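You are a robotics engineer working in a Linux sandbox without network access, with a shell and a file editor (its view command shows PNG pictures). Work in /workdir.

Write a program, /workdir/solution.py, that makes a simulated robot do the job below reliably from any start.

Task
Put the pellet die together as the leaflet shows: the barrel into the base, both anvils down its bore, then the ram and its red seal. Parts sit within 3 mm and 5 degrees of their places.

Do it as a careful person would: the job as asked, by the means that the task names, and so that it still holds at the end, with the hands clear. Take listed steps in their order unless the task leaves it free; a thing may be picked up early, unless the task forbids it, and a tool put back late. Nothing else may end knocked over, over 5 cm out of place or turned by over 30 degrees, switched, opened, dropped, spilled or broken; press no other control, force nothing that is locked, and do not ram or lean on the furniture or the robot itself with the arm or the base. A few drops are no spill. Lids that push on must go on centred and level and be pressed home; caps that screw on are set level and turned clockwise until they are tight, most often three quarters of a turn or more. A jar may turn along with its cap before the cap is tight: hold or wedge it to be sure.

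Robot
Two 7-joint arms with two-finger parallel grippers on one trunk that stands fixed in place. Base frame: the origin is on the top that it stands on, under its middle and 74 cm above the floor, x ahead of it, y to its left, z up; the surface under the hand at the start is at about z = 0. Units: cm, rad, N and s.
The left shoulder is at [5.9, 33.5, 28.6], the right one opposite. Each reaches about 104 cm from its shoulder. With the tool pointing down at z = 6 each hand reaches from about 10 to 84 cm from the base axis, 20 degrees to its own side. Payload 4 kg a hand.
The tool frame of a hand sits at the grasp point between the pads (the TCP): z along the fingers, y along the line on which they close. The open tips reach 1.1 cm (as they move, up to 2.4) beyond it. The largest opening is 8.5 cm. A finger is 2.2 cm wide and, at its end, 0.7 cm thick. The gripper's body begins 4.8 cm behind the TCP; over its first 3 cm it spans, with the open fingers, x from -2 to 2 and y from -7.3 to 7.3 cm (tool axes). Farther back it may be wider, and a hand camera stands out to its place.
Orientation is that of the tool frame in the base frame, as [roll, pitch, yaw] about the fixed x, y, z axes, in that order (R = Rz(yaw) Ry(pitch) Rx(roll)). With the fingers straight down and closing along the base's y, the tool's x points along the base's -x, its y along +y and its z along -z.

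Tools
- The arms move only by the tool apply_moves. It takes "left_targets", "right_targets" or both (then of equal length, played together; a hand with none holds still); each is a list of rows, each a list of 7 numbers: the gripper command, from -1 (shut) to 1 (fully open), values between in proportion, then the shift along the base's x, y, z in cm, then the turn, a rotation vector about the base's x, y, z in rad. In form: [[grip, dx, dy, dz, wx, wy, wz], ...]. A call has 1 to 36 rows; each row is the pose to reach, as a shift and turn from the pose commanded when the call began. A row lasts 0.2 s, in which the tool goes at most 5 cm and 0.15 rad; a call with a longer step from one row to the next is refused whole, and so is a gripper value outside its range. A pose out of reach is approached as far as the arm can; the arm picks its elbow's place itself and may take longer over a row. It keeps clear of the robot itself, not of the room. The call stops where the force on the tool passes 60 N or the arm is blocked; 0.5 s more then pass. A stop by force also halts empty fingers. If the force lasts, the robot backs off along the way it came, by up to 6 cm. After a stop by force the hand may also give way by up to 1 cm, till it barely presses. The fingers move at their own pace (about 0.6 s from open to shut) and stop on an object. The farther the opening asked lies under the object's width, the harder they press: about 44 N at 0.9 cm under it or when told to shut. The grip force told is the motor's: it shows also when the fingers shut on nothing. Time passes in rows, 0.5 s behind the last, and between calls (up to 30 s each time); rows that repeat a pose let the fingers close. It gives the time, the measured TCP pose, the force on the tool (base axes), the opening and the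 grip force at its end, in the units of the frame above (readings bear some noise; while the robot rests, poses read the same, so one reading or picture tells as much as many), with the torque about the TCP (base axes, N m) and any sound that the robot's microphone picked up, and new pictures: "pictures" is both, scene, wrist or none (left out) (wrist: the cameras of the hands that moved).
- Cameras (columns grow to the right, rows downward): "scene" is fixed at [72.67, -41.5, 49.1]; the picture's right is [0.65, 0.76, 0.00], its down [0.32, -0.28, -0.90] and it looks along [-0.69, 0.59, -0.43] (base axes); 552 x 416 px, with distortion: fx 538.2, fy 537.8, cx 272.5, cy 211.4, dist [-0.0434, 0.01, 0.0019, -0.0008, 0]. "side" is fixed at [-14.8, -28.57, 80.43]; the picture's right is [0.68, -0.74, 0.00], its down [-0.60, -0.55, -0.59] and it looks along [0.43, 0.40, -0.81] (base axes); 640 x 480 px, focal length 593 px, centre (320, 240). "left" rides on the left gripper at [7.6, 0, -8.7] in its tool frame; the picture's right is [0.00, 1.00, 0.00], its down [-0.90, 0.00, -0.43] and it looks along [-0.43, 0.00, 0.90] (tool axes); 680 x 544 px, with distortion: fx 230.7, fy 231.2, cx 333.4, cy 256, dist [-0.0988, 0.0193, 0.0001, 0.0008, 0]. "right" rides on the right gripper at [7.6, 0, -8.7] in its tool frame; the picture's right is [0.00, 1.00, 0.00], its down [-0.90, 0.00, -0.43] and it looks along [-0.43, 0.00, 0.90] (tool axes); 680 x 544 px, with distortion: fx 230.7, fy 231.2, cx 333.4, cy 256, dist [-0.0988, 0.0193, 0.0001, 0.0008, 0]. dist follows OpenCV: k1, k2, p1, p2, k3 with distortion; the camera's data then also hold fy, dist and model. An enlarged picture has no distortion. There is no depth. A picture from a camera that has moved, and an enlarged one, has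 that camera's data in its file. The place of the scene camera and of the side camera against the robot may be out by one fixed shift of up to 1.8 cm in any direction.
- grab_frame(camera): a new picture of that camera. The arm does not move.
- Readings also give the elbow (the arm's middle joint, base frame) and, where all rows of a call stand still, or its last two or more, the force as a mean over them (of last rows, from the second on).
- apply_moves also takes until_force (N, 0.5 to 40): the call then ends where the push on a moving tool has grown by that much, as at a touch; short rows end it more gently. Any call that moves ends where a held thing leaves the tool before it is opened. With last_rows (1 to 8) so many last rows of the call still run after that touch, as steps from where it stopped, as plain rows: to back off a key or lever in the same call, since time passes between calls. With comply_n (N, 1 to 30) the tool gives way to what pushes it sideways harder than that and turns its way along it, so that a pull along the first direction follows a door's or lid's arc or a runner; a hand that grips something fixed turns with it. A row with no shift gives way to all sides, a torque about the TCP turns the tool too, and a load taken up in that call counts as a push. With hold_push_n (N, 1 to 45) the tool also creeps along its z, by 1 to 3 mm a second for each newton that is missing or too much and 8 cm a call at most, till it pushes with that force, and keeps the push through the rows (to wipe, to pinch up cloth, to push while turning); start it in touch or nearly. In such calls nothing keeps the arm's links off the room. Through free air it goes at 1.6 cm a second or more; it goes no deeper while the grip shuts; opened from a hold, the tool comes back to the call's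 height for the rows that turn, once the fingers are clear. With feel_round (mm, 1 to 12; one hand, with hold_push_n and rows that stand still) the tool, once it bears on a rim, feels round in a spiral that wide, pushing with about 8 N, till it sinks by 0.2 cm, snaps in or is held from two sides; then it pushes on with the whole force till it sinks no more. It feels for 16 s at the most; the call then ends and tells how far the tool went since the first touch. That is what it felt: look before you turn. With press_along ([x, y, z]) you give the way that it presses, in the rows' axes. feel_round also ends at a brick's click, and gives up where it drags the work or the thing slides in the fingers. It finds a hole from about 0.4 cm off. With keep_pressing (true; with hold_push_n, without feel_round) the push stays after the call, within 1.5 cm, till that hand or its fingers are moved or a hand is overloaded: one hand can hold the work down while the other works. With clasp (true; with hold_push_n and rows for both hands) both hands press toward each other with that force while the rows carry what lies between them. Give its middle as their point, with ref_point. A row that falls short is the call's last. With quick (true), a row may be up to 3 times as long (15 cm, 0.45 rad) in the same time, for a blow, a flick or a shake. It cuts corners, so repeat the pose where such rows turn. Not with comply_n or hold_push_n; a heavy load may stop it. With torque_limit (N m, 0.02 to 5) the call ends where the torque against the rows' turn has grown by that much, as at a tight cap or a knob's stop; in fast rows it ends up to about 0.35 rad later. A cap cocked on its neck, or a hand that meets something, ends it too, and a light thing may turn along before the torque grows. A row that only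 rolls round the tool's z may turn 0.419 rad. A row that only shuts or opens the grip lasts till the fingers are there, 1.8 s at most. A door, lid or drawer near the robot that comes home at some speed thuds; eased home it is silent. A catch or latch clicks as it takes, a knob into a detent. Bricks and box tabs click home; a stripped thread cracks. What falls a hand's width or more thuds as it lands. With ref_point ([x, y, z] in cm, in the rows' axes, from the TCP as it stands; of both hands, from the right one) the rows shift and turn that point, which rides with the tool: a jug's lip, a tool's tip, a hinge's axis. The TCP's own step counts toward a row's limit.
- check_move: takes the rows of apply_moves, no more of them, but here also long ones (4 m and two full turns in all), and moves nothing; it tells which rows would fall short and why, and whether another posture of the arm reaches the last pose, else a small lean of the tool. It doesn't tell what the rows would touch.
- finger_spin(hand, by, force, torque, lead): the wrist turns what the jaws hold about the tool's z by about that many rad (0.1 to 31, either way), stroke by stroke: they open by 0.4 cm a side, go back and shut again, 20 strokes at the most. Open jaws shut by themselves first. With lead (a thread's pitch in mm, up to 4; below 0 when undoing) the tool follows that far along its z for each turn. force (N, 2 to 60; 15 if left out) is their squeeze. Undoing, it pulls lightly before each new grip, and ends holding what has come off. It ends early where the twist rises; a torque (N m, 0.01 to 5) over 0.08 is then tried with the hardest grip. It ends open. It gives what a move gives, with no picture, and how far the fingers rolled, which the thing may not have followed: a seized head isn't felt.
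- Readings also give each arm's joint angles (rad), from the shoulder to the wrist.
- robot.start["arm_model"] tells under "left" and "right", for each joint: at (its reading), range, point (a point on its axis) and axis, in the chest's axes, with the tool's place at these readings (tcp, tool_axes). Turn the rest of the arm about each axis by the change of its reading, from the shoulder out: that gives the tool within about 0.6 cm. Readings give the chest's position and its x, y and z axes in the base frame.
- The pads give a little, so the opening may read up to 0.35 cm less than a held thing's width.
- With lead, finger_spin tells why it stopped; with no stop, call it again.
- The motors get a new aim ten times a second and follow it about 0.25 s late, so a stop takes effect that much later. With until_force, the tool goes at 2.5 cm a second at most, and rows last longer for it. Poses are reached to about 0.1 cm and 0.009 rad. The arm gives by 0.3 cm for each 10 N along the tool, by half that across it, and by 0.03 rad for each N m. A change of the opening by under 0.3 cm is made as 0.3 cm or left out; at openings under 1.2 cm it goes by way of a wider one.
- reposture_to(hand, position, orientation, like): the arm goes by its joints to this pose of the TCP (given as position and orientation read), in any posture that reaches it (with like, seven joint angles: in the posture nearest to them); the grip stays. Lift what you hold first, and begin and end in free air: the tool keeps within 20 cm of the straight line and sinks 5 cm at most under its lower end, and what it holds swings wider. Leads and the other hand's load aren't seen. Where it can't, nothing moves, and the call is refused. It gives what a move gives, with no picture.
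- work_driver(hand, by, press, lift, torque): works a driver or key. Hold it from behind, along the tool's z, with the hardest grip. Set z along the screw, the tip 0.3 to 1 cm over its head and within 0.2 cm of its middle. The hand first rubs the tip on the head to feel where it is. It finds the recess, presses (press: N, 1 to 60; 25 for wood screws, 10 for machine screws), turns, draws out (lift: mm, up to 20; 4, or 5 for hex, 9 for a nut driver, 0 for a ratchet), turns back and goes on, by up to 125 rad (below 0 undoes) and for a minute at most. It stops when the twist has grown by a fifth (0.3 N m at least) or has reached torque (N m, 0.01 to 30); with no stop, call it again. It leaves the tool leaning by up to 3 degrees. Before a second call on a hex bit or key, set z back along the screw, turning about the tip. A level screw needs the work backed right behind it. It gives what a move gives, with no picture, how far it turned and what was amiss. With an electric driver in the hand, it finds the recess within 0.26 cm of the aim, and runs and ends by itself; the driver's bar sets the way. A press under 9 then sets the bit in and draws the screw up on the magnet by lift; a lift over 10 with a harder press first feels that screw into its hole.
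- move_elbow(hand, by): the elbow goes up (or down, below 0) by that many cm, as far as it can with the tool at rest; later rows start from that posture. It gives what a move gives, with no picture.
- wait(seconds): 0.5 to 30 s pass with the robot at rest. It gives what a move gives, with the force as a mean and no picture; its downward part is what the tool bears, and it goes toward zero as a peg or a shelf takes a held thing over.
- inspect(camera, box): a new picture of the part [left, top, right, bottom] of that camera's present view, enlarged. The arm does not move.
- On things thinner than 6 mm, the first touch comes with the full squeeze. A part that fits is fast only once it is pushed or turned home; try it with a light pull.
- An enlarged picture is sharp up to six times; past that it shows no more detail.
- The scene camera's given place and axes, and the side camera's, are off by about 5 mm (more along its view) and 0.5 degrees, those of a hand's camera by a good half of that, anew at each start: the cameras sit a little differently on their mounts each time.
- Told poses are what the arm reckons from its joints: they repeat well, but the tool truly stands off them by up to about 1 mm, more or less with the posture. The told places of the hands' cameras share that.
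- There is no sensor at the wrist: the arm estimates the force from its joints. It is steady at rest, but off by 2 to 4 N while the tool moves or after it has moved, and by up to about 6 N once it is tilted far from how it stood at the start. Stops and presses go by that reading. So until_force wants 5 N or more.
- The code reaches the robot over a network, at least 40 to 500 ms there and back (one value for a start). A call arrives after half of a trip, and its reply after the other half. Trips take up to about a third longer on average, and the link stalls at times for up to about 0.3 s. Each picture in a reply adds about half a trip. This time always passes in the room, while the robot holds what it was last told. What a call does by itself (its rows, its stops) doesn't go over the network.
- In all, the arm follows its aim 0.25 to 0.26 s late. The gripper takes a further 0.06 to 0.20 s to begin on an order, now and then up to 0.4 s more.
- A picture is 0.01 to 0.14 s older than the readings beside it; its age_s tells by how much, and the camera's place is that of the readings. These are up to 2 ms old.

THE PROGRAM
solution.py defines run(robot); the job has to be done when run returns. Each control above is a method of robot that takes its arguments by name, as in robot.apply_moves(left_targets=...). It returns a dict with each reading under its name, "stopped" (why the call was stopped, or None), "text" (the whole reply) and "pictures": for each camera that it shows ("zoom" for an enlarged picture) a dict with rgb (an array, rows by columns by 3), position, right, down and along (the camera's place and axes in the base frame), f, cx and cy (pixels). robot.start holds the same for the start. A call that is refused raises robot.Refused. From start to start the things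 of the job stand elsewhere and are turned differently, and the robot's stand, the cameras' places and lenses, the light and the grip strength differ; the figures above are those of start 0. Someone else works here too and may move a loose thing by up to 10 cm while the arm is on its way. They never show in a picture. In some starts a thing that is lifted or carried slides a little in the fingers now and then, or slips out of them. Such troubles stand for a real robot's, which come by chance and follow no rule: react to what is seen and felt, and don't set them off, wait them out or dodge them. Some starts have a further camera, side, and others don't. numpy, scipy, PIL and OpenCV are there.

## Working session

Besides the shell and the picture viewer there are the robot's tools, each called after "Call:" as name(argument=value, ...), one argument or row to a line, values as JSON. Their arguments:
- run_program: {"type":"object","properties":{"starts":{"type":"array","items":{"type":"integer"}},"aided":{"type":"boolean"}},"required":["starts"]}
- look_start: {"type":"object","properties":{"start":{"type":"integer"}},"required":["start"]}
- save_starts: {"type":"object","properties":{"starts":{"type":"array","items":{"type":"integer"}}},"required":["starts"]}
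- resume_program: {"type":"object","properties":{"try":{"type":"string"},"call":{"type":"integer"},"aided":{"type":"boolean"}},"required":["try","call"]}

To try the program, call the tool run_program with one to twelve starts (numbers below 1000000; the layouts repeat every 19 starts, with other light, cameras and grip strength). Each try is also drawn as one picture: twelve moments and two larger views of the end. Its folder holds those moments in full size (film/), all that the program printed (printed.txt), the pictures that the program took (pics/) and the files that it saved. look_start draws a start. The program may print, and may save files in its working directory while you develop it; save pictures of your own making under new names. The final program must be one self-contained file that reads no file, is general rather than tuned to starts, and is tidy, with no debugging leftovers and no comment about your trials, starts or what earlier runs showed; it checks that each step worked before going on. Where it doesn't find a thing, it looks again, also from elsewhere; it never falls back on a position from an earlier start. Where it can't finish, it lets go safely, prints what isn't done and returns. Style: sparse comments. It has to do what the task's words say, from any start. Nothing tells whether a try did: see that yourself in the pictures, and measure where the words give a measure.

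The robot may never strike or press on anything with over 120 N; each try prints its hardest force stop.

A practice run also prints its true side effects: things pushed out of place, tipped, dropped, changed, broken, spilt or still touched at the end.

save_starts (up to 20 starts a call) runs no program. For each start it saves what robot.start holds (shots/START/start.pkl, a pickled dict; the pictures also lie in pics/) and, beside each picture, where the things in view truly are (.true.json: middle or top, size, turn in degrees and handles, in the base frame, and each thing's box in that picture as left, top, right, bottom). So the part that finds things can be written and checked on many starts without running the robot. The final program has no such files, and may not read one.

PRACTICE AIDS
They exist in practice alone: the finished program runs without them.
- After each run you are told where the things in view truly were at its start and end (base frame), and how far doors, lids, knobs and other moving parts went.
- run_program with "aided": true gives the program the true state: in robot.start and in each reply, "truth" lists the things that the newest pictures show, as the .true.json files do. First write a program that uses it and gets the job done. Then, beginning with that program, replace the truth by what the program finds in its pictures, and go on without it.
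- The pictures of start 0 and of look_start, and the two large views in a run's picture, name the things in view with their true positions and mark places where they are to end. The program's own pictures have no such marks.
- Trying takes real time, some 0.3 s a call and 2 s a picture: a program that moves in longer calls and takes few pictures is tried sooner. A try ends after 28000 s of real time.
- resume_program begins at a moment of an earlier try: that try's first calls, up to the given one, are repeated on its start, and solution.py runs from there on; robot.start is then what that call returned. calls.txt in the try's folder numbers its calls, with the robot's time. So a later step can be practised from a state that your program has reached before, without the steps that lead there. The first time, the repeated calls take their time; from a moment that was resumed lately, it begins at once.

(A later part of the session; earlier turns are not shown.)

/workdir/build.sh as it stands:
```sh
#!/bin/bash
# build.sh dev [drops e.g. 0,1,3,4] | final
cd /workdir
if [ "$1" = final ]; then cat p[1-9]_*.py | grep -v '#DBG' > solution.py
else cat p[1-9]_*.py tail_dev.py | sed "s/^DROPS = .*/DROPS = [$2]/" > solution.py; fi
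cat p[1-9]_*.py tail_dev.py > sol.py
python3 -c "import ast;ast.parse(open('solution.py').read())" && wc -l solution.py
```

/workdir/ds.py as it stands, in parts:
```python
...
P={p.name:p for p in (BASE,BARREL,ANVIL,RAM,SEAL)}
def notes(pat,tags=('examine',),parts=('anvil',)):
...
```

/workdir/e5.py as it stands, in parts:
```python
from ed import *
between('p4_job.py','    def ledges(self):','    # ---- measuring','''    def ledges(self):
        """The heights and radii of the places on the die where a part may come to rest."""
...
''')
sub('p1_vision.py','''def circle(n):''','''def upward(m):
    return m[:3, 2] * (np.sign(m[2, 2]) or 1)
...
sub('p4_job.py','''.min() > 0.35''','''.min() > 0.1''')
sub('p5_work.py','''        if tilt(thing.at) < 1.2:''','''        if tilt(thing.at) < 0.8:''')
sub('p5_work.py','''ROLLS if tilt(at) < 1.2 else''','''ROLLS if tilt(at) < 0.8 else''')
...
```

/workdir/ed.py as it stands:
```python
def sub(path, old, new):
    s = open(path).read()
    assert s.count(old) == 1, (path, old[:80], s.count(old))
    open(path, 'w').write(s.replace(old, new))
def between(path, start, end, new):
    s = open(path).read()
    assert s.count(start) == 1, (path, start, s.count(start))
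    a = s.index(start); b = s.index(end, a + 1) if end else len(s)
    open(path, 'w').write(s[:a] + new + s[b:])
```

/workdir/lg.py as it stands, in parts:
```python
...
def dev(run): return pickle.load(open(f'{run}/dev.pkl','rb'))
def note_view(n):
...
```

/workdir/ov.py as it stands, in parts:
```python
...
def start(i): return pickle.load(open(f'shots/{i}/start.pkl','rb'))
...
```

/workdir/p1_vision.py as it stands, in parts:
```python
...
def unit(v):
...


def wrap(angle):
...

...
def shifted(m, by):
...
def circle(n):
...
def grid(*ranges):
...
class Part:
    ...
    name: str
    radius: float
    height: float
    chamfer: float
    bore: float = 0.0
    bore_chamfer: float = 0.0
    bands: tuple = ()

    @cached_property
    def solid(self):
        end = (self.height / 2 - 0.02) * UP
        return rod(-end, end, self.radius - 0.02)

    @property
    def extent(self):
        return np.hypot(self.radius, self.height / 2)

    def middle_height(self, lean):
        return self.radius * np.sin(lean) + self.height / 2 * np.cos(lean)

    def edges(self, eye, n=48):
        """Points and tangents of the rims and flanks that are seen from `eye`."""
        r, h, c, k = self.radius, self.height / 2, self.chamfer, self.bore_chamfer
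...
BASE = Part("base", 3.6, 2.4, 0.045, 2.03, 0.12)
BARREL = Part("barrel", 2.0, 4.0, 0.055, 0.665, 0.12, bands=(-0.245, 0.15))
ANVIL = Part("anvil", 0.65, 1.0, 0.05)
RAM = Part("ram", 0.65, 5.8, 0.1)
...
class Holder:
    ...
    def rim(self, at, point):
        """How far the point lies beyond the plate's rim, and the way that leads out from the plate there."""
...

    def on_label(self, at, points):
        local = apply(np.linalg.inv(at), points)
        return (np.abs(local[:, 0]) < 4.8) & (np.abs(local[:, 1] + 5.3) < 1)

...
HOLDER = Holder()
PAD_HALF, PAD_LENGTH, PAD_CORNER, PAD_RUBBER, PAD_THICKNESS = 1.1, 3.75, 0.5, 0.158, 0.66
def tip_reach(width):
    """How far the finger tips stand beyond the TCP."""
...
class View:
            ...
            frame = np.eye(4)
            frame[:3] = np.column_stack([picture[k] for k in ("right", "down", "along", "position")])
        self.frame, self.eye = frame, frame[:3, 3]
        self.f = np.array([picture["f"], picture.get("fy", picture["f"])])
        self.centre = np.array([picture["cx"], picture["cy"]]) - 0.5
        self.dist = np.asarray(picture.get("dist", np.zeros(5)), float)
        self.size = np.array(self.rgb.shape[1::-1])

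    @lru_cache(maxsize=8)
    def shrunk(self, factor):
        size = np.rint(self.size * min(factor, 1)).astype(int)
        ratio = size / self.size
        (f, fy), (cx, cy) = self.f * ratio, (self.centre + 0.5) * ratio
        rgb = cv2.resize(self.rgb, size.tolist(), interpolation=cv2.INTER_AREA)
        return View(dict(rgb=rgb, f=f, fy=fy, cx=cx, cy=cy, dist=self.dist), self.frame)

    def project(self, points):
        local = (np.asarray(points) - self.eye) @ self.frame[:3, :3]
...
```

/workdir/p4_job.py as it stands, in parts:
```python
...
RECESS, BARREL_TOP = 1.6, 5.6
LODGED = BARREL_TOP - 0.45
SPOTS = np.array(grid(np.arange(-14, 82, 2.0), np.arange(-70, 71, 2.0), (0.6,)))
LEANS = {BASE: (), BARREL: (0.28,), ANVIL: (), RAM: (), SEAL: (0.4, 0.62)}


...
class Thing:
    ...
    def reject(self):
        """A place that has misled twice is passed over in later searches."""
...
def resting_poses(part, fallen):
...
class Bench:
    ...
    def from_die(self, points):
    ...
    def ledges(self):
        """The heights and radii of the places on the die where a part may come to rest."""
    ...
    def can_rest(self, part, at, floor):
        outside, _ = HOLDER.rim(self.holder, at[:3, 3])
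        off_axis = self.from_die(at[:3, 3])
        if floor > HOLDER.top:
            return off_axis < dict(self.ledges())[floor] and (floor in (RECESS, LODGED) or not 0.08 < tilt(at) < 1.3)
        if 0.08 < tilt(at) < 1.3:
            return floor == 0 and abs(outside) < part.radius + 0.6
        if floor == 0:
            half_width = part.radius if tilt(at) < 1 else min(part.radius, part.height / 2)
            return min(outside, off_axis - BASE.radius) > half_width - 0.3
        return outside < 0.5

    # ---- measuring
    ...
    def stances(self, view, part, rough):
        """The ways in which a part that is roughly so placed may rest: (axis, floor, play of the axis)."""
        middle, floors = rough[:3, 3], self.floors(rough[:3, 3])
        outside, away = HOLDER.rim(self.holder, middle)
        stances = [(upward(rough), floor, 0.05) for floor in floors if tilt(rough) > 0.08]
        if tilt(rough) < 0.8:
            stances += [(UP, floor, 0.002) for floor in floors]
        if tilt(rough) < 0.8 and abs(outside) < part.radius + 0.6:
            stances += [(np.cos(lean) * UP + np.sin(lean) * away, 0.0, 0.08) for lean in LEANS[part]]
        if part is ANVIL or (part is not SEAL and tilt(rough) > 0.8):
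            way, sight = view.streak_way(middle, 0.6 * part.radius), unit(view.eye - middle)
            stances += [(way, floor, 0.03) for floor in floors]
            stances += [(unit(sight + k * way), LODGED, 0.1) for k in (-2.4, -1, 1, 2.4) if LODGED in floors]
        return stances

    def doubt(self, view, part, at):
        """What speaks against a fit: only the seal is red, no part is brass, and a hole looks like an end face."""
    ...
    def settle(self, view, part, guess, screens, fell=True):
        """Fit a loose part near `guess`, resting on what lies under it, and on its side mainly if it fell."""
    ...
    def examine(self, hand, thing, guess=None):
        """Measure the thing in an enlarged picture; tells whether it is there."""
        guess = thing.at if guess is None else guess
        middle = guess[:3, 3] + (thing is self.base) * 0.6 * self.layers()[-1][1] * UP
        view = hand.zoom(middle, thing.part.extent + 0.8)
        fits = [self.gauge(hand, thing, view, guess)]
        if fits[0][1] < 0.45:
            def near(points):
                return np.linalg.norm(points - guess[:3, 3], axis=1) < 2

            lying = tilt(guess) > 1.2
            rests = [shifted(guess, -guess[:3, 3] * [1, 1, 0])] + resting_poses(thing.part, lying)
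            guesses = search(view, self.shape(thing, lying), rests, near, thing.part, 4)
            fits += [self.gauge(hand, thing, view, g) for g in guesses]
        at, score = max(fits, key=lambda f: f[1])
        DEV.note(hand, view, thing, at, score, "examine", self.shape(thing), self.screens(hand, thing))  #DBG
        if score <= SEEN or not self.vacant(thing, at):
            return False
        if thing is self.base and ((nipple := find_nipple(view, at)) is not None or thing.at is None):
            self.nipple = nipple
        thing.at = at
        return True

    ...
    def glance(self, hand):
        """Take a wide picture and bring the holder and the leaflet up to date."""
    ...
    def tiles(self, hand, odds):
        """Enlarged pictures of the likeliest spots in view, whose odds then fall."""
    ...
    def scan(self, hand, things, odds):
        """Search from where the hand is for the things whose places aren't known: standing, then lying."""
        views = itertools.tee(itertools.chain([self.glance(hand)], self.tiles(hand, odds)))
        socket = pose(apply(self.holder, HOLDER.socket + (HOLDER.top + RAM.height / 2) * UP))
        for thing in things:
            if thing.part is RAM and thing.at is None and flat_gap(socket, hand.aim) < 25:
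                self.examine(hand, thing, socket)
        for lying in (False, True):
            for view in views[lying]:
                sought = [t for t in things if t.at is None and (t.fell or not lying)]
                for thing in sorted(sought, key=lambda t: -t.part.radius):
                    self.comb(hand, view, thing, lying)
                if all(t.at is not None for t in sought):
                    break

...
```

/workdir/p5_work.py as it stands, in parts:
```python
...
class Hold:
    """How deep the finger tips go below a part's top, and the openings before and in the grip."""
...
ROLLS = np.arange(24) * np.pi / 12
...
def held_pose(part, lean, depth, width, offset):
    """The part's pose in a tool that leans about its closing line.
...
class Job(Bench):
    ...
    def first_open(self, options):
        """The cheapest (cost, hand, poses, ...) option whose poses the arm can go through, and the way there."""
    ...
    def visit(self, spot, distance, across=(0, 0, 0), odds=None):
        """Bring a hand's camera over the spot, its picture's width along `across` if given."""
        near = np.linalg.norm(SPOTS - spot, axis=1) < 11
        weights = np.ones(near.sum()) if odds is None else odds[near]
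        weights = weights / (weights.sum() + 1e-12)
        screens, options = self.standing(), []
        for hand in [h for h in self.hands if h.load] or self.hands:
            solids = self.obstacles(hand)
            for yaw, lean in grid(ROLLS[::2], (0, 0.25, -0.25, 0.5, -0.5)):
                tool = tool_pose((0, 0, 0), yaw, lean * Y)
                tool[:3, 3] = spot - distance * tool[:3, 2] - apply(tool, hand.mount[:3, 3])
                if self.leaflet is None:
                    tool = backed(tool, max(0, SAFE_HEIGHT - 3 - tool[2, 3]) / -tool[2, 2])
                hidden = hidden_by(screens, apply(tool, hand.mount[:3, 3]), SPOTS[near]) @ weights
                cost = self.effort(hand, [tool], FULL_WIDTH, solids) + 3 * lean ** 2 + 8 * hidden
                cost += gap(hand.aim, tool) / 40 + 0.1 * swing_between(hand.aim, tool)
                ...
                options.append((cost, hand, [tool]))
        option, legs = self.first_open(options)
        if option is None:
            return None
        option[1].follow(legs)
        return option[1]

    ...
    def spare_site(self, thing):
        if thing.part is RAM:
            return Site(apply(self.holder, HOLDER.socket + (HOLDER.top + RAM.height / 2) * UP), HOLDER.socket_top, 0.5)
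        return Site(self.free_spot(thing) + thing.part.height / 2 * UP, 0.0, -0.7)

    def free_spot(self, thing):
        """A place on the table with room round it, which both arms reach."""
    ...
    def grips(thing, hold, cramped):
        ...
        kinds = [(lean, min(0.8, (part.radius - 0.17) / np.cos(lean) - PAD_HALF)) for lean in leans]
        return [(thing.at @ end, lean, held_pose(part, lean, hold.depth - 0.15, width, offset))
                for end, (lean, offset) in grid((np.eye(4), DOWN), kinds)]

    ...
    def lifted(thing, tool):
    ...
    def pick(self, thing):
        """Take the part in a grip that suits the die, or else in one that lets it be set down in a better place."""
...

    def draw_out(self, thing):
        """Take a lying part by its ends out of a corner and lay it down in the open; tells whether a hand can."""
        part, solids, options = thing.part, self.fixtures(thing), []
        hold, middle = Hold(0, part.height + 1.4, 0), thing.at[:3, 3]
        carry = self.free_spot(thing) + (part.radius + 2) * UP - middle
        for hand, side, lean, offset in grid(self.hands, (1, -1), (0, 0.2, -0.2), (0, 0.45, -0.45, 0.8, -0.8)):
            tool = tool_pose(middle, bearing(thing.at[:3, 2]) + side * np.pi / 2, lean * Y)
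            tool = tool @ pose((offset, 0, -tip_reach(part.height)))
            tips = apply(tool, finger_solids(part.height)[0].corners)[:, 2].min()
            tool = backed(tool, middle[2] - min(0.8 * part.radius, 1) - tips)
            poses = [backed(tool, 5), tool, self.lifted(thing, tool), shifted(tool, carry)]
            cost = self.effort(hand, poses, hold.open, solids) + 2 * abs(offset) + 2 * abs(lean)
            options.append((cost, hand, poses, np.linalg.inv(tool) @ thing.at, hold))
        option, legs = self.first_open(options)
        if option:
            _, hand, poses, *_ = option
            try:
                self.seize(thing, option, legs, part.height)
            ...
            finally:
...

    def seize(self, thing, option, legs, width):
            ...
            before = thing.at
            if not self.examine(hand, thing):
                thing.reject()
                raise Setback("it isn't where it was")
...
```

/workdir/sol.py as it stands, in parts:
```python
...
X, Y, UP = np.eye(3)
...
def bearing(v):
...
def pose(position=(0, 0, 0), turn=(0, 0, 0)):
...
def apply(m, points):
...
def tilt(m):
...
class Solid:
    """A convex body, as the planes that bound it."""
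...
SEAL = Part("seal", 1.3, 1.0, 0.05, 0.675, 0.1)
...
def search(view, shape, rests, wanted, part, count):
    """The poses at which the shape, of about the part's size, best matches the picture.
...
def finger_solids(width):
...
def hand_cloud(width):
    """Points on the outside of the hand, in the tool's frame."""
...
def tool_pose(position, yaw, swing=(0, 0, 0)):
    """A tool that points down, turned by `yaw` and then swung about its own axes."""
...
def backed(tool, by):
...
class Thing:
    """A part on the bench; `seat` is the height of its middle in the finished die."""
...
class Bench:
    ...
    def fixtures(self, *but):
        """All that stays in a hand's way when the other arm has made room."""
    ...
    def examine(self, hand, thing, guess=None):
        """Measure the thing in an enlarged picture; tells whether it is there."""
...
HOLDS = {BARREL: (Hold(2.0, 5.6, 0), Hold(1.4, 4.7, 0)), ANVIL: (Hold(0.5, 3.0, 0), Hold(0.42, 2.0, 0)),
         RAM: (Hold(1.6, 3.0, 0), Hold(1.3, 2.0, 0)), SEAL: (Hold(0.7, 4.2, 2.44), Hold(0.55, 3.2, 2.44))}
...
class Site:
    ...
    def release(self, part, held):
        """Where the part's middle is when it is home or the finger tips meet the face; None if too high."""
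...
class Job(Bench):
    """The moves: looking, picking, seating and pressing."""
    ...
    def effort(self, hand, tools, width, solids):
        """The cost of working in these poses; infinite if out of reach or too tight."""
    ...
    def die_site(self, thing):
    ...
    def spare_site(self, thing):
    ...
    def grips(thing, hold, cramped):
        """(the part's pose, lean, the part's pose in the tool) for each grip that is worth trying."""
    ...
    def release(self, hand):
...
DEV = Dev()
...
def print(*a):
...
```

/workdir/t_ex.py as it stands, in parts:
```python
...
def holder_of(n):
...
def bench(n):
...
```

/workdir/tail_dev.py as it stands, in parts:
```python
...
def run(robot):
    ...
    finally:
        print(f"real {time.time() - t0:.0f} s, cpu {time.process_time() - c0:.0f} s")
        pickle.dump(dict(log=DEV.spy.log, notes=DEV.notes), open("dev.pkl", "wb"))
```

View /tmp/m.png

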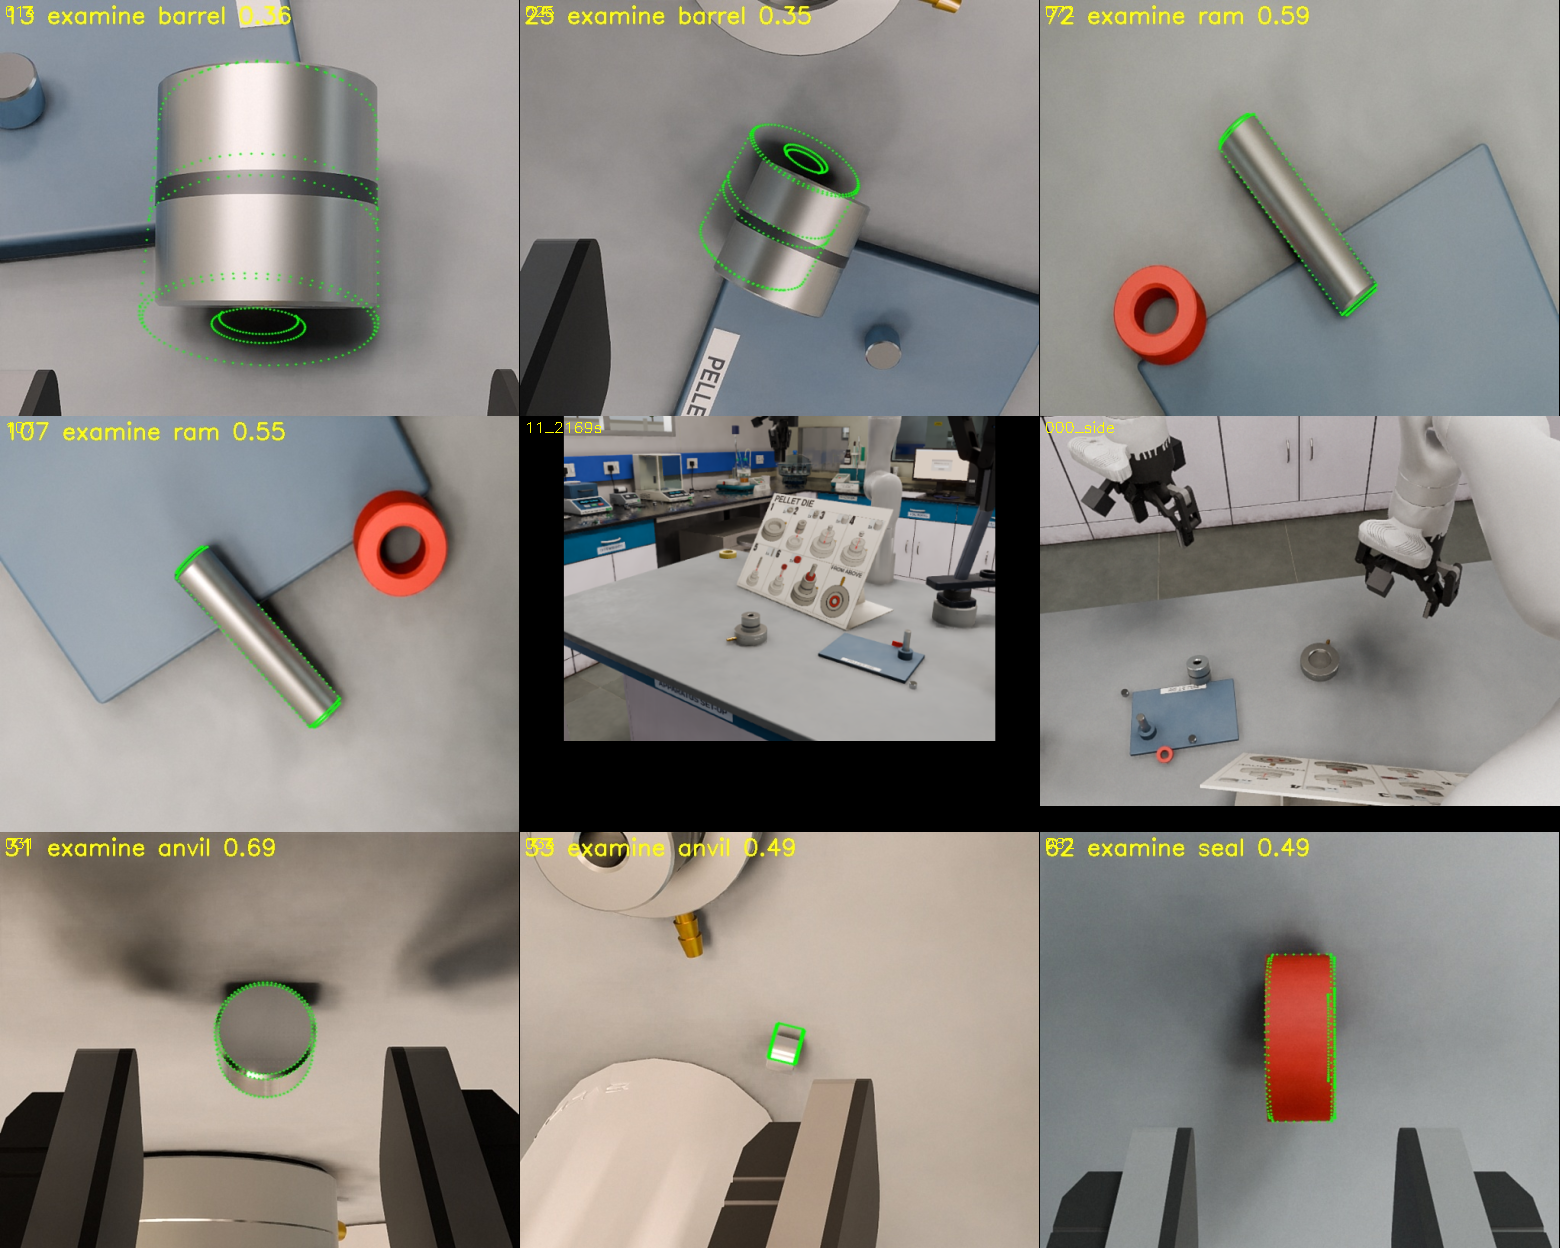

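```bash
cd /workdir && python3 - <<'E'
import lg,numpy as np
from builtins import print
for run,a,b in (('runs/026_start55',115,124),('runs/026_start58',276,284)):
  D=lg.dev(run)
  for n,name,kw,r in D['log']:
    if a<=n<=b and name=='apply_moves':
        print(n,len(kw['right_targets']),np.round(kw['right_targets'][-1],2),r['right_position'],r['right_contact_force'],r['right_opening'],r['stopped'])
E
cat > mock.py <<'E'
# mock.py: a Job with its state preset from a run's log, without a robot
import lg,sol,pickle,re,numpy as np
from sol import *
from builtins import print
class Fake:
    class Refused(Exception): pass
    def __init__(s,start): s.start=start
    def check_move(s,**k): return dict(text='every row is in reach')
def job_of(run,seated,call=10**9):
    st=pickle.load(open(f"shots/{int(run.split('start')[1])%19}/start.pkl",'rb'))
    j=Job(Fake(st)); D=lg.dev(run)
    j.base.at=[n for n in D['notes'] if n['part']=='base' and n['call']<=call and n['score']>0.4][-1]['at']
    m=[m for m in (re.search(r'holder \((.*?)\) [\d.]+ leaflet \((.*?)\)',l) for l in open(run+'/log.txt')) if m][-1]
    j.holder,j.leaflet=(pose((x,y,0),np.radians(a)*UP) for x,y,a in (map(float,g.split(',')) for g in m.groups()))
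    for t in j.pieces[:seated]: t.seated=True
    j.nipple=X
    return j,D
E
python3 - <<'E'
from mock import *
j,D=job_of('runs/026_start58',4)
t=j.pieces[4]; t.at=[n for n in D['notes'] if n['k']==66][0]['at']
for cr in (False,True):
  hold=HOLDS[SEAL][cr]
  for at,lean,held in j.grips(t,hold,cr)[:9]:
    tips=apply(np.linalg.inv(held),finger_solids(2.6)[0].corners)[:,2].min()
    es=[]
    for roll in bearing(at[2,:2])+np.array([0,np.pi]):
        tool=at@pose(turn=roll*UP)@np.linalg.inv(held)
        es.append((round(tilt(tool),2),round(apply(tool,hand_cloud(hold.open))[:,2].min(),2),[round(j.effort(h,[tool],hold.open,j.fixtures(t)),1) for h in j.hands]))
    print(cr,lean,'tips',round(tips,2),j.die_site(t).release(SEAL,held),j.spare_site(t).release(SEAL,held),es)
E
```

```text
115 4 [-0.44  0.13  0.06 -0.89 -0.   -0.   -0.  ] [25.75, 21.34, 2.8] [0.8, -0.3, 0.5] 2.4 None
116 2 [-1.  0.  0.  0.  0.  0. -0.] [25.7, 21.34, 2.77] [0.3, 0.8, 0.3] 1.0 None
117 3 [-1.  0.  0.  2.  0.  0. -0.] [25.72, 21.34, 4.83] [0.3, 1.0, -1.4] 1.0 None
119 5 [-1.    0.    0.    7.24  0.    0.   -0.  ] [25.69, 21.37, 12.0] [0.3, -0.1, -0.2] 1.0 None
120 6 [ -1.    -5.11 -11.39   0.     0.02   0.01   0.  ] [20.64, 9.93, 12.03] [0.1, 0.0, -0.6] 1.0 None
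121 5 [-1.    0.    0.   -7.26 -0.   -0.   -0.  ] [20.61, 9.92, 4.77] [-1.0, -0.7, 0.6] 0.0 None
122 18 [-1.    0.    0.   -2.65  0.    0.    0.  ] [20.62, 9.95, 4.81] [-0.8, -0.4, 0.7] 0.0 stopped in row 1 (right hand): the held thing left the tool; the commanded pose is now the measured one
123 2 [-0.44  0.    0.    0.    0.    0.    0.  ] [20.62, 9.94, 4.8] [-1.0, -0.4, 0.7] 2.4 None
124 7 [-0.44 -1.1  -0.45  5.88  0.    0.    0.  ] [19.48, 9.49, 10.71] [0.8, 0.3, -1.8] 2.4 None
277 4 [-0.44 -0.12  0.01 -1.06 -0.01  0.02 -0.02] [23.87, 4.37, 2.71] [0.2, -0.9, 1.2] 2.35 None
278 2 [-1.  0.  0.  0. -0.  0. -0.] [23.86, 4.37, 2.7] [0.1, -0.9, 1.3] 0.81 None
279 3 [-1.  0.  0.  2. -0.  0. -0.] [23.88, 4.39, 4.7] [-0.7, -2.1, 0.3] 0.81 None
281 2 [-1.   -0.12  0.04  0.01  0.02 -0.11  0.02] [23.79, 4.42, 4.7] [0.3, -0.8, -1.4] 0.81 None
282 22 [-1.   0.   0.  -3.3  0.   0.   0. ] [23.75, 4.42, 2.64] [-0.7, 0.6, 1.8] 0.81 stopped in row 17 (right hand): the force on the tool changed by as much as was asked; the commanded pose now lies on the row's line, as far along as the tool got
283 2 [-0.44  0.    0.    0.    0.    0.    0.  ] [23.76, 4.42, 2.63] [-0.5, 0.8, 1.2] 2.35 None
284 6 [-0.44  0.    0.03  6.    0.    0.    0.  ] [23.72, 4.44, 8.66] [-1.0, -1.7, -1.9] 2.35 None
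False 0.7 tips -0.52 None [23.68  4.44  0.56] [(np.float64(0.87), np.float64(-27.03), [np.float64(inf), np.float64(inf)]), (np.float64(0.87), np.float64(-0.31), [inf, inf])]
False 0.85 tips -0.42 None [23.68  4.44  0.5 ] [(np.float64(0.72), np.float64(-30.39), [np.float64(inf), np.float64(inf)]), (np.float64(0.72), np.float64(0.29), [inf, inf])]
False -0.7 tips -0.52 None [23.68  4.44  0.56] [(np.float64(0.87), np.float64(0.28), [inf, inf]), (np.float64(0.87), np.float64(-27.03), [np.float64(inf), np.float64(inf)])]
False 0.7 tips -0.52 None [23.68  4.44  0.56] [(np.float64(0.87), np.float64(-26.96), [np.float64(inf), np.float64(inf)]), (np.float64(0.87), np.float64(-0.27), [inf, inf])]
False 0.85 tips -0.42 None [23.68  4.44  0.5 ] [(np.float64(0.72), np.float64(-30.33), [np.float64(inf), np.float64(inf)]), (np.float64(0.72), np.float64(0.3), [inf, inf])]
False -0.7 tips -0.52 None [23.68  4.44  0.56] [(np.float64(0.87), np.float64(0.28), [inf, inf]), (np.float64(0.87), np.float64(-26.96), [np.float64(inf), np.float64(inf)])]
True 0.55 tips -0.36 [15.4  13.18  9.8 ] [23.68  4.44  0.5 ] [(np.float64(1.02), np.float64(-23.02), [np.float64(inf), np.float64(inf)]), (np.float64(1.02), np.float64(-2.34), [inf, inf])]
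True 0.7 tips -0.37 None [23.68  4.44  0.5 ] [(np.float64(0.87), np.float64(-27.03), [np.float64(inf), np.float64(inf)]), (np.float64(0.87), np.float64(-0.31), [inf, inf])]
True 0.85 tips -0.27 [15.4  13.18  9.71] [23.68  4.44  0.5 ] [(np.float64(0.72), np.float64(-30.39), [np.float64(inf), np.float64(inf)]), (np.float64(0.72), np.float64(0.21), [inf, inf])]
True 1.0 tips -0.15 [15.4  13.18  9.71] [23.68  4.44  0.5 ] [(np.float64(0.57), np.float64(-33.11), [np.float64(inf), np.float64(inf)]), (np.float64(0.57), np.float64(0.32), [inf, inf])]
True 1.15 tips -0.17 [15.4  13.18  9.71] [23.68  4.44  0.5 ] [(np.float64(0.42), np.float64(-35.18), [np.float64(inf), np.float64(inf)]), (np.float64(0.42), np.float64(0.57), [inf, inf])]
True -0.55 tips -0.36 [15.4  13.18  9.8 ] [23.68  4.44  0.5 ] [(np.float64(1.02), np.float64(0.2), [inf, inf]), (np.float64(1.02), np.float64(-23.02), [np.float64(inf), np.float64(inf)])]
True -0.7 tips -0.37 None [23.68  4.44  0.5 ] [(np.float64(0.87), np.float64(0.2), [inf, inf]), (np.float64(0.87), np.float64(-27.03), [np.float64(inf), np.float64(inf)])]
True -0.85 tips -0.27 [15.4  13.18  9.71] [23.68  4.44  0.5 ] [(np.float64(0.72), np.float64(0.21), [inf, inf]), (np.float64(0.72), np.float64(-30.39), [np.float64(inf), np.float64(inf)])]
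True -1.0 tips -0.15 [15.4  13.18  9.71] [23.68  4.44  0.5 ] [(np.float64(0.57), np.float64(0.32), [inf, inf]), (np.float64(0.57), np.float64(-33.11), [np.float64(inf), np.float64(inf)])]
```

```bash
cd /workdir && cat t_ex3.py; python3 - <<'E'
from ed import *
f='p4_job.py'
sub(f,'''LEANS = {BASE: (), BARREL: (0.28,), ANVIL: (), RAM: (), SEAL: (0.4, 0.62)}
''','''# The angles at which a part may be propped on the holder's rim: standing, and lying.
LEANS = {BASE: (), BARREL: (0.28,), ANVIL: (), RAM: (), SEAL: (0.4, 0.62)}
SLOPES = {BASE: (), BARREL: (0.22, 0.34, 0.46), ANVIL: (), RAM: (0.15, 0.2, 0.25), SEAL: ()}
''')
sub(f,'''        if 0.08 < tilt(at) < 1.3:
            return floor == 0 and abs(outside) < part.radius + 0.6
        if floor == 0:
            half_width = part.radius if tilt(at) < 1 else min(part.radius, part.height / 2)
            return min(outside, off_axis - BASE.radius) > half_width - 0.3
''','''        if 0.08 < tilt(at) < 1:
            return floor == 0 and abs(outside) < part.radius + 0.6
        if floor == 0:
            half_width = part.radius if tilt(at) < 1 else min(part.radius, part.height / 2)
            over = HOLDER.headroom(self.holder, apply(at, part.flank))
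            if 1 <= tilt(at) < 1.47:
                return abs(over) < 0.35
            return min(outside, off_axis - BASE.radius) > half_width - 0.3 and over > -0.35
        return outside < 0.5 and not 1 <= tilt(at) < 1.3
'''.replace("        return outside < 0.5 and not 1 <= tilt(at) < 1.3\n",""))
sub(f,'''        return outside < 0.5
''','''        return outside < 0.5 and not 1 <= tilt(at) < 1.3
''')
sub(f,'''            stances += [(unit(sight + k * way), LODGED, 0.1) for k in (-2.4, -1, 1, 2.4) if LODGED in floors]
''','''            stances += [(unit(sight + k * way), LODGED, 0.1) for k in (-2.4, -1, 1, 2.4) if LODGED in floors]
            inward = -np.sign(way @ away) * way
            stances += [(unit(inward + np.tan(s) * UP), 0.0, 0.03) for s in SLOPES[part] if abs(outside) < part.extent]
''')
sub(f,'''            lying = tilt(guess) > 1.2
            rests = [shifted(guess, -guess[:3, 3] * [1, 1, 0])] + resting_poses(thing.part, lying)
''','''            lying, hinge = tilt(guess) > 1, unit(np.cross(UP, guess[:3, 2]))
            rests = [shifted(guess, -guess[:3, 3] * [1, 1, 0])] + resting_poses(thing.part, lying)
            rests += [pose(thing.part.middle_height(np.pi / 2 - s) * UP, (np.pi / 2 - s) * side * hinge)
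                      for s, side in grid(SLOPES[thing.part] * int(lying), (1, -1))]
''')
f='p1_vision.py'
sub(f,'''    @property
    def extent(self):''','''    @cached_property
    def flank(self):
        return np.array([self.radius * way + z * self.height * UP for way, z in grid(circle(24), np.linspace(-.5, .5, 17))])

    @property
    def extent(self):''')
sub(f,'''    def on_label(self''','''    def headroom(self, at, points):
        """The least height over the plate of those points that lie well within its rim."""
        local = apply(np.linalg.inv(at), points)
        return np.min(local[np.all(np.abs(local[:, :2]) < self.half - 0.25, 1), 2], initial=np.inf) - self.top

    def on_label(self''')
E
./build.sh dev; sed -n '/def can_rest/,/# ---- measuring/p' p4_job.py
```

```text
from t_ex import *
def one(n):
    if holder_of(n) is None or n['err'] is None: return None
    b=bench(n); v=lg.note_view(n); sc=[Solid(c) for c in n['screens']]; part=P[n['part']]; t=time.process_time()
    at,s=b.settle(v,part,n['at'],sc); t=time.process_time()-t
    true=n['at'][:3,3]-n['err']; e=np.linalg.norm(at[:3,3]-true); e0=np.linalg.norm(n['err'])
    c=v.project(at[:3,3]).astype(int); r=int((part.extent+1)*v.scale(at[:3,3])); c=np.clip(c,0,v.size-1)
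    m=np.pad(lg.draw(v,part,at,sc),((r,r),(r,r),(0,0)))[c[1]:c[1]+2*r,c[0]:c[0]+2*r]; m=cv2.resize(m,(200,200),interpolation=cv2.INTER_AREA)
    cv2.putText(m,f"{n['run'][5:8]}_{n['run'][14:]} {n['k']} {s:.2f} t{np.degrees(tilt(at)):.0f} e{e:.1f}",(2,14),0,0.42,(0,0,255),1)
    tt=min(n['ttilt'],180-n['ttilt'])
    kind='miss' if e0<0.9 and s<0.38 else 'false' if e>1.2 and s>0.3 else 'off' if s>0.3 and e<1.2 and (e>0.55 or abs(np.degrees(tilt(at))-tt)>6) else 'lodged' if n['ttilt']==118 and e0<1 else 'ok'
    return kind,n['run'][5:],n['k'],n['part'],n['score'],s,e,np.degrees(tilt(at)),tt,t,m
if __name__=='__main__':
    ns=list(notes(sys.argv[1],('examine',),sys.argv[2].split(',')))
    with Pool(2) as p: rs=[r for r in p.map(one,ns) if r]
    bad=sorted([r for r in rs if r[0]!='ok'],key=lambda r:r[0])
    for r in bad: print('%s %s %d %s %.2f->%.2f err %.2f tilt %.0f true %d'%r[:-2])
    print(len(rs),np.mean([r[-2] for r in rs]))
    ims=[r[-1] for r in bad][:48]
    while len(ims)%8: ims.append(ims[0]*0)
    cv2.imwrite('v/a.jpg',np.vstack([np.hstack(ims[i:i+8]) for i in range(0,len(ims),8)]))
2021 solution.py
    def can_rest(self, part, at, floor):
        outside, _ = HOLDER.rim(self.holder, at[:3, 3])
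        off_axis = self.from_die(at[:3, 3])
        if floor > HOLDER.top:
            return off_axis < dict(self.ledges())[floor] and (floor in (RECESS, LODGED) or not 0.08 < tilt(at) < 1.3)
        if 0.08 < tilt(at) < 1:
            return floor == 0 and abs(outside) < part.radius + 0.6
        if floor == 0:
            half_width = part.radius if tilt(at) < 1 else min(part.radius, part.height / 2)
            over = HOLDER.headroom(self.holder, apply(at, part.flank))
            if 1 <= tilt(at) < 1.47:
                return abs(over) < 0.35
            return min(outside, off_axis - BASE.radius) > half_width - 0.3 and over > -0.35
        return outside < 0.5 and not 1 <= tilt(at) < 1.3

    # ---- measuring
```

```bash
cd /workdir && cat t_ex.py | head -30; cat > t_ex4.py <<'E'
from t_ex import *
class H:
    def __init__(s,v): s.v=v
    def zoom(s,*a): return s.v
def one(n):
    if holder_of(n) is None or n['err'] is None: return None
    b=bench(n); v=lg.note_view(n); sc=[Solid(c) for c in n['screens']]; part=P[n['part']]; t=time.process_time()
    b.screens=lambda *a: sc; b.vacant=lambda *a: True; got=[]
    sol.DEV.note=lambda h,v,th,at,s,*a: got.append((at,s))
    th=Thing(part,0,fell=True); b.examine(H(v),th,n['at']); at,s=got[0]; t=time.process_time()-t
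    true=n['at'][:3,3]-n['err']; e=np.linalg.norm(at[:3,3]-true); e0=np.linalg.norm(n['err'])
    tt=min(n['ttilt'],180-n['ttilt'])
    return n['run'][5:],n['k'],n['part'],n['score'],s,e0,e,np.degrees(tilt(n['at'])),np.degrees(tilt(at)),tt,t
if __name__=='__main__':
    ns=[n for n in notes(sys.argv[1],('examine',),sys.argv[2].split(',')) if n['err'] is not None and (np.linalg.norm(n['err'])<2 and 40<n['ttilt']<140 or len(sys.argv)>3)]
    with Pool(2) as p: rs=[r for r in p.map(one,ns) if r]
    for r in rs:
        flag='*' if (r[4]<0.36 or r[6]>0.45 or abs(r[8]-r[9])>5) else ' '
        if flag=='*' or r[9]<85: print(flag,'%s %d %s score %.2f->%.2f err %.2f->%.2f tilt %.0f->%.0f true %d  %.1fs'%r)
    print(len(rs))
E
OMP_NUM_THREADS=1 python3 t_ex4.py 'runs/0[12]*_start*' barrel,ram
```

```text
# offline: re-run settle on logged examine notes, guess = logged fit (or previous fit of that part)
import sys,re,time
from ds import *
from multiprocessing import Pool
def holder_of(n):
    for c in n['screens']:
        if len(c)==8 and abs(c[:,2].max()-0.78)<0.12 and abs(np.linalg.norm(c[0]-c[4])-18)<0.1:
            return pose((*c.mean(0)[:2],0), bearing(c[4]-c[0])*UP)
def bench(n):
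    b=Bench.__new__(Bench); b.holder=holder_of(n); b.base=Thing(BASE,1.2,seated=True)
    b.pieces=[Thing(BARREL,3.6)]
    for c in n['screens']:
        if len(c)==32 and abs(np.ptp(c[:,0])-7.1)<0.15 and abs(c[:,2].mean()-1.2)<0.3: b.base.at=pose(c.mean(0))
        if len(c)==32 and abs(np.ptp(c[:,0])-3.92)<0.1 and abs(c[:,2].mean()-3.6)<0.2: b.pieces[0].seated=True
    return b
def one(n):
    if holder_of(n) is None or n['err'] is None: return None
    b=bench(n); v=lg.note_view(n); t=time.process_time()
    at,s=b.settle(v,P[n['part']],n['at'],[Solid(c) for c in n['screens']])
    true=n['at'][:3,3]-n['err']
    return n['run'][5:],n['k'],n['part'],n['score'],s,np.linalg.norm(n['err']),np.linalg.norm(at[:3,3]-true),np.degrees(tilt(n['at'])),np.degrees(tilt(at)),n['ttilt'],time.process_time()-t
if __name__=='__main__':
    ns=list(notes(sys.argv[1],('examine',),('anvil','barrel','ram','seal')))
    with Pool(2) as p: rs=[r for r in p.map(one,ns) if r]
    for r in rs:
        if r[4]<0.45 and r[6]<0.6 or (r[4]>0.3 and (r[6]>0.45 or abs(r[8]-min(r[9],180-r[9]))>5)) or abs(r[3]-r[4])>0.12: print('%s %d %s score %.2f->%.2f err %.2f->%.2f tilt %.0f->%.0f true %d'%r[:-1])
    print(len(rs),'mean cpu',np.mean([r[-1] for r in rs]))
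* 016_start15 55 ram score 0.42->0.43 err 0.71->0.72 tilt 89->89 true 90  1.8s
* 018_start13 17 barrel score 0.12->0.11 err 0.78->0.77 tilt 0->0 true 90  1.1s
* 023_start41 61 ram score 0.65->0.65 err 0.58->0.58 tilt 90->90 true 90  1.1s
* 023_start45 11 barrel score 0.53->0.50 err 0.32->0.25 tilt 83->84 true 90  0.6s
* 023_start47 19 barrel score 0.15->0.16 err 1.87->1.87 tilt 18->18 true 90  1.6s
  026_start51 12 barrel score 0.38->0.58 err 0.79->0.14 tilt 85->65 true 64  7.3s
  026_start51 13 barrel score 0.36->0.58 err 0.93->0.31 tilt 86->65 true 64  7.8s
  026_start51 14 barrel score 0.34->0.51 err 0.72->0.27 tilt 87->65 true 64  7.1s
  026_start51 15 barrel score 0.16->0.51 err 0.59->0.09 tilt 89->65 true 64  7.3s
  026_start51 19 barrel score 0.26->0.64 err 1.13->0.15 tilt 89->64 true 64  6.7s
  026_start51 20 barrel score 0.22->0.65 err 0.96->0.15 tilt 90->64 true 64  6.9s
  026_start51 21 barrel score 0.21->0.66 err 1.09->0.15 tilt 89->64 true 64  6.9s
  026_start51 22 barrel score 0.21->0.64 err 0.72->0.15 tilt 89->64 true 64  6.9s
  026_start51 23 barrel score 0.22->0.65 err 0.95->0.16 tilt 89->64 true 64  6.9s
  026_start51 25 barrel score 0.35->0.64 err 1.22->0.16 tilt 88->65 true 64  7.1s
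  026_start51 28 barrel score 0.14->0.57 err 0.56->0.16 tilt 90->64 true 64  7.1s
* 026_start51 33 barrel score 0.08->0.08 err 1.57->1.57 tilt 15->15 true 64  2.0s
* 026_start51 40 barrel score 0.11->0.12 err 1.13->0.95 tilt 16->16 true 64  1.9s
  026_start51 43 barrel score 0.30->0.70 err 1.14->0.25 tilt 90->64 true 64  7.6s
* 026_start51 44 barrel score 0.21->0.22 err 0.74->0.69 tilt 18->16 true 64  1.8s
* 026_start51 47 barrel score 0.38->0.50 err 0.88->0.61 tilt 88->70 true 64  7.7s
* 026_start51 51 barrel score 0.15->0.19 err 0.71->0.22 tilt 90->64 true 64  7.6s
* 026_start51 56 barrel score 0.13->0.13 err 0.84->0.84 tilt 16->16 true 64  1.0s
* 026_start51 59 barrel score 0.18->0.18 err 1.04->0.99 tilt 16->17 true 64  1.7s
* 026_start51 61 barrel score 0.10->0.11 err 0.79->0.31 tilt 0->16 true 64  1.8s
* 026_start51 64 barrel score 0.18->0.19 err 0.82->0.82 tilt 19->19 true 64  1.6s
* 026_start51 67 barrel score 0.19->0.28 err 1.10->0.20 tilt 89->64 true 64  7.6s
* 026_start51 68 barrel score 0.23->0.23 err 0.62->0.62 tilt 17->17 true 64  1.8s
* 026_start51 70 barrel score 0.22->0.23 err 0.62->0.62 tilt 17->17 true 64  1.8s
* 026_start51 72 barrel score 0.21->0.21 err 0.58->0.58 tilt 17->17 true 64  1.9s
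* 026_start51 74 barrel score 0.19->0.19 err 0.65->0.64 tilt 19->19 true 64  1.5s
* 026_start51 76 barrel score 0.19->0.20 err 0.65->0.66 tilt 15->15 true 64  1.6s
* 026_start51 77 barrel score 0.19->0.19 err 0.88->0.87 tilt 15->14 true 64  1.8s
* 026_start51 79 barrel score 0.19->0.19 err 1.05->0.89 tilt 13->15 true 64  1.7s
* 026_start51 81 barrel score 0.22->0.22 err 0.60->0.60 tilt 17->17 true 64  1.7s
* 026_start51 84 barrel score 0.18->0.18 err 0.44->0.44 tilt 15->15 true 64  1.7s
  026_start57 72 ram score 0.59->0.68 err 0.40->0.04 tilt 87->78 true 77  1.1s
  026_start57 74 ram score 0.57->0.68 err 0.54->0.05 tilt 90->78 true 77  1.0s
  026_start57 83 ram score 0.48->0.50 err 0.76->0.21 tilt 89->78 true 77  1.1s
  026_start57 85 ram score 0.57->0.68 err 0.59->0.17 tilt 90->78 true 77  1.0s
  026_start57 90 ram score 0.42->0.72 err 0.95->0.12 tilt 90->77 true 77  4.8s
  026_start57 92 ram score 0.24->0.64 err 0.53->0.08 tilt 89->77 true 77  5.3s
  026_start57 107 ram score 0.55->0.59 err 0.50->0.19 tilt 88->82 true 77  1.0s
  026_start57 109 ram score 0.57->0.67 err 0.47->0.13 tilt 88->78 true 77  1.1s
  026_start57 118 ram score 0.55->0.70 err 0.56->0.06 tilt 89->78 true 77  1.0s
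  026_start57 119 ram score 0.27->0.67 err 0.66->0.14 tilt 90->77 true 77  4.6s
  026_start57 122 ram score 0.58->0.68 err 0.42->0.15 tilt 87->77 true 77  1.0s
  026_start57 131 ram score 0.51->0.61 err 0.51->0.05 tilt 89->78 true 77  1.0s
144
```

```bash
cd /workdir && python3 - <<'E'
from ed import *
f='p4_job.py'
between(f,'    def can_rest(self, part, at, floor):','    # ---- measuring','''    def can_rest(self, part, at, floor):
        outside, _ = HOLDER.rim(self.holder, at[:3, 3])
        off_axis, lean = self.from_die(at[:3, 3]), tilt(at)
        if floor > HOLDER.top:
            return off_axis < dict(self.ledges())[floor] and (floor in (RECESS, LODGED) or not 0.08 < lean < 1.3)
        if floor == HOLDER.top:
            return outside < 0.5 and not 0.08 < lean < 1.3
        if 0.08 < lean < 1:
            return abs(outside) < part.radius + 0.6
        over = HOLDER.headroom(self.holder, apply(at, part.flank))
        if 1 <= lean < 1.47 and abs(over) < 0.35:
            return True
        half_width = part.radius if lean < 1 else min(part.radius, part.height / 2)
        return not 1 <= lean < 1.3 and min(outside, off_axis - BASE.radius) > half_width - 0.3 and over > -0.35

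''')
sub(f,'''        views = itertools.tee(itertools.chain([self.glance(hand)], self.tiles(hand, odds)))
''','''        shots = itertools.tee((v.picture, v.frame) for v in itertools.chain([self.glance(hand)], self.tiles(hand, odds)))
''')
sub(f,'''            for view in views[lying]:
''','''            for view in itertools.starmap(View, shots[lying]):
''')
f='p1_vision.py'
sub(f,'''        return np.array([self.radius * way + z * self.height * UP for way, z in grid(circle(24), np.linspace(-.5, .5, 17))])
''','''        heights = np.linspace(-self.height / 2, self.height / 2, 17)
        return np.array([self.radius * way + z * UP for way, z in grid(circle(24), heights)])
''')
sub(f,'''    @lru_cache(maxsize=8)
    def shrunk''','''    @lru_cache(maxsize=3)
    def shrunk''')
sub(f,'''    @cached_property
    def channels''','''    @property
    def channels''')
f='p5_work.py'
sub(f,'''        return [(thing.at @ end, lean, held_pose(part, lean, hold.depth - 0.15, width, offset))''',
'''        return [(thing.at @ end, lean, held_pose(part, lean, max(hold.depth - 0.15, 0.6), width, offset))''')
sub(f,'thing.part.height / 2 * UP, 0.0, -0.7)','thing.part.height / 2 * UP, 0.0, -0.85)')
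between(f,'    def draw_out(self, thing):','        option, legs = self.first_open(options)\n        if option:\n            _, hand, poses, *_','''    def draw_out(self, thing):
        """Take a lying part by its ends and lay it in the open, turned for a better grip; tells whether a hand can."""
        part, solids, options = thing.part, self.fixtures(thing), []
        hold, middle, yaw = Hold(0, part.height + 1.4, 0), thing.at[:3, 3], bearing(thing.at[:3, 2])
        spot = self.free_spot(thing) + (part.radius + 2) * UP
        best = min(ROLLS, key=lambda roll: min(self.effort(hand, [tool_pose(spot, roll, lean * Y)], 3.0, solids)
                                               for hand, lean in grid(self.hands, (0.9, -0.9))))
        carry = pose(spot, wrap(2 * (best - yaw)) / 2 * UP) @ pose(-middle)
        for side, lean, offset in grid((1, -1), (0, 0.2, -0.2, 0.6, -0.6), (0, 0.45, -0.45, 0.8, -0.8)):
            tool = tool_pose(middle, yaw + side * np.pi / 2, lean * Y) @ pose((offset, 0, -tip_reach(part.height)))
            lowest = apply(tool, finger_solids(part.height)[0].corners)[:, 2].min()
            depth = (lowest - middle[2] + min(0.8 * part.radius, 1)) / np.cos(lean)
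            tool, cover = backed(tool, -depth), min(depth, PAD_HALF - abs(offset), 0.6)
            poses = [backed(tool, 5), tool, self.lifted(thing, tool), carry @ tool]
            options += [(self.effort(hand, poses, hold.open, solids) + 2 * abs(lean) + 8 * (0.6 - cover), hand, poses,
                         np.linalg.inv(tool) @ thing.at, hold) for hand in self.hands if cover > 0.1]
''')
sub(f,'''            if not self.examine(hand, thing):
                thing.reject()''','''            if not self.examine(hand, thing) and (short or tilt(before) < 0.8):
                thing.reject()''')
sub('tail_dev.py','''cpu {time.process_time() - c0:.0f} s")''','''cpu {time.process_time() - c0:.0f} s, {__import__('resource').getrusage(0).ru_maxrss // 1024} MB")''')
E
./build.sh dev; cat p[1-9]_*.py | grep -v '#DBG' | awk 'length>120'
cat > t_plan.py <<'E'
from mock import *
import sys,time
def plan(run,seated,k,idx=None):
    j,D=job_of(run,seated); n=[n for n in D['notes'] if n['k']==k][0]
    t=j.pieces[seated]; t.at=n['at']; t.fell=True
    if idx: t.at=j.settle(lg.note_view(n),t.part,n['at'],[Solid(c) for c in n['screens']])[0]
    for h in j.hands: h.aim=h.rest; h.reading=dict(h.reading); h.reading[f'{h.side}_elbow']=h.shoulder+40*UP
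    class Done(Exception): pass
    def seize(thing,option,legs,width):
        c,h,poses,held,hold=option
        print(run,k,t.part.name,'width',width,'cost %.1f'%c,h.side,'tilt %.2f'%tilt(poses[1]),'held',held[:3,3].round(2),'end',poses[-1][:3,3].round(1),'axis now %.0f then %.0f'%(np.degrees(bearing(t.at[:3,2])),np.degrees(bearing((poses[-1]@held)[:3,2]))))
        if width!=2*t.part.radius: t.at=poses[-1]@held; t.at[2,3]-=2; raise Done('again')
        raise Done()
    j.seize=seize
    for _ in range(3):
        try: j.pick(t)
        except Done as e:
            if not e.args: break
        except Setback as e: print(run,k,e); break
sol.print=lambda *a:None
plan('runs/026_start58',4,66); plan('runs/026_start57',3,72,1); plan('runs/026_start57',1,28); plan('runs/026_start55',1,26); plan('runs/026_start55',1,34);plan('runs/023_start46',3,44,1)
E
time python3 t_plan.py
```

```text
2025 solution.py
LEAFLET = Solid([(x, y, z) for x in (-22.5, 22.5) for y, z in ((-9.2, 0), (-9.2, 2), (4.3, 27.5), (7.5, 27.5), (11, 0))])
        shots = itertools.tee((v.picture, v.frame) for v in itertools.chain([self.glance(hand)], self.tiles(hand, odds)))
runs/026_start58 66 seal width 1.0 cost 1.8 right tilt 0.00 held [ 0.   -0.    1.44] end [23.7  4.4  4.7] axis now 9 then 45
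runs/026_start58 66 seal width 2.6 cost 13.4 left tilt 0.57 held [0.72 0.   2.34] end [16.5 14.3 11.7] axis now 45 then -40
runs/026_start57 72 ram width 1.3 cost 13.0 right tilt 0.36 held [ 1.26 -0.    3.39] end [14.6 13.4  9.4] axis now -81 then -6
runs/026_start57 28 anvil width 1.0 cost 8.9 right tilt 0.00 held [-0.8   0.    1.92] end [26.6  5.   4.6] axis now -125 then -60
runs/026_start57 28 anvil width 1.3 cost 9.1 right tilt 0.86 held [-0.54  0.    2.36] end [24.   5.1  2.6] axis now -60 then 175
runs/026_start55 26 anvil width 1.0 cost 15.3 right tilt 0.20 held [-0.8   0.    2.29] end [21.5  9.   4.7] axis now 113 then 180
runs/026_start55 26 anvil width 1.3 cost 10.2 right tilt 0.71 held [0.45 0.   2.37] end [19.5 10.8  2.5] axis now 180 then 164
runs/026_start55 34 anvil width 1.0 cost 12.0 right tilt 0.60 held [ 0.45 -0.    2.25] end [21.5  9.4  4.8] axis now 43 then 0
runs/026_start55 34 anvil width 1.3 cost 10.5 right tilt 0.89 held [-0.54  0.    2.36] end [22.   8.4  2.6] axis now 0 then -74
runs/023_start46 44 ram width 5.8 cost 7.4 left tilt 0.20 held [-0.8   0.    1.78] end [30.1  5.   4.2] axis now 109 then 90
runs/023_start46 44 ram width 1.3 cost 9.2 right tilt 0.89 held [ 0.46 -0.    3.55] end [23.2 13.7  9.5] axis now 90 then 175
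real	0m11.590s
user	0m11.434s
sys	0m0.167s
```

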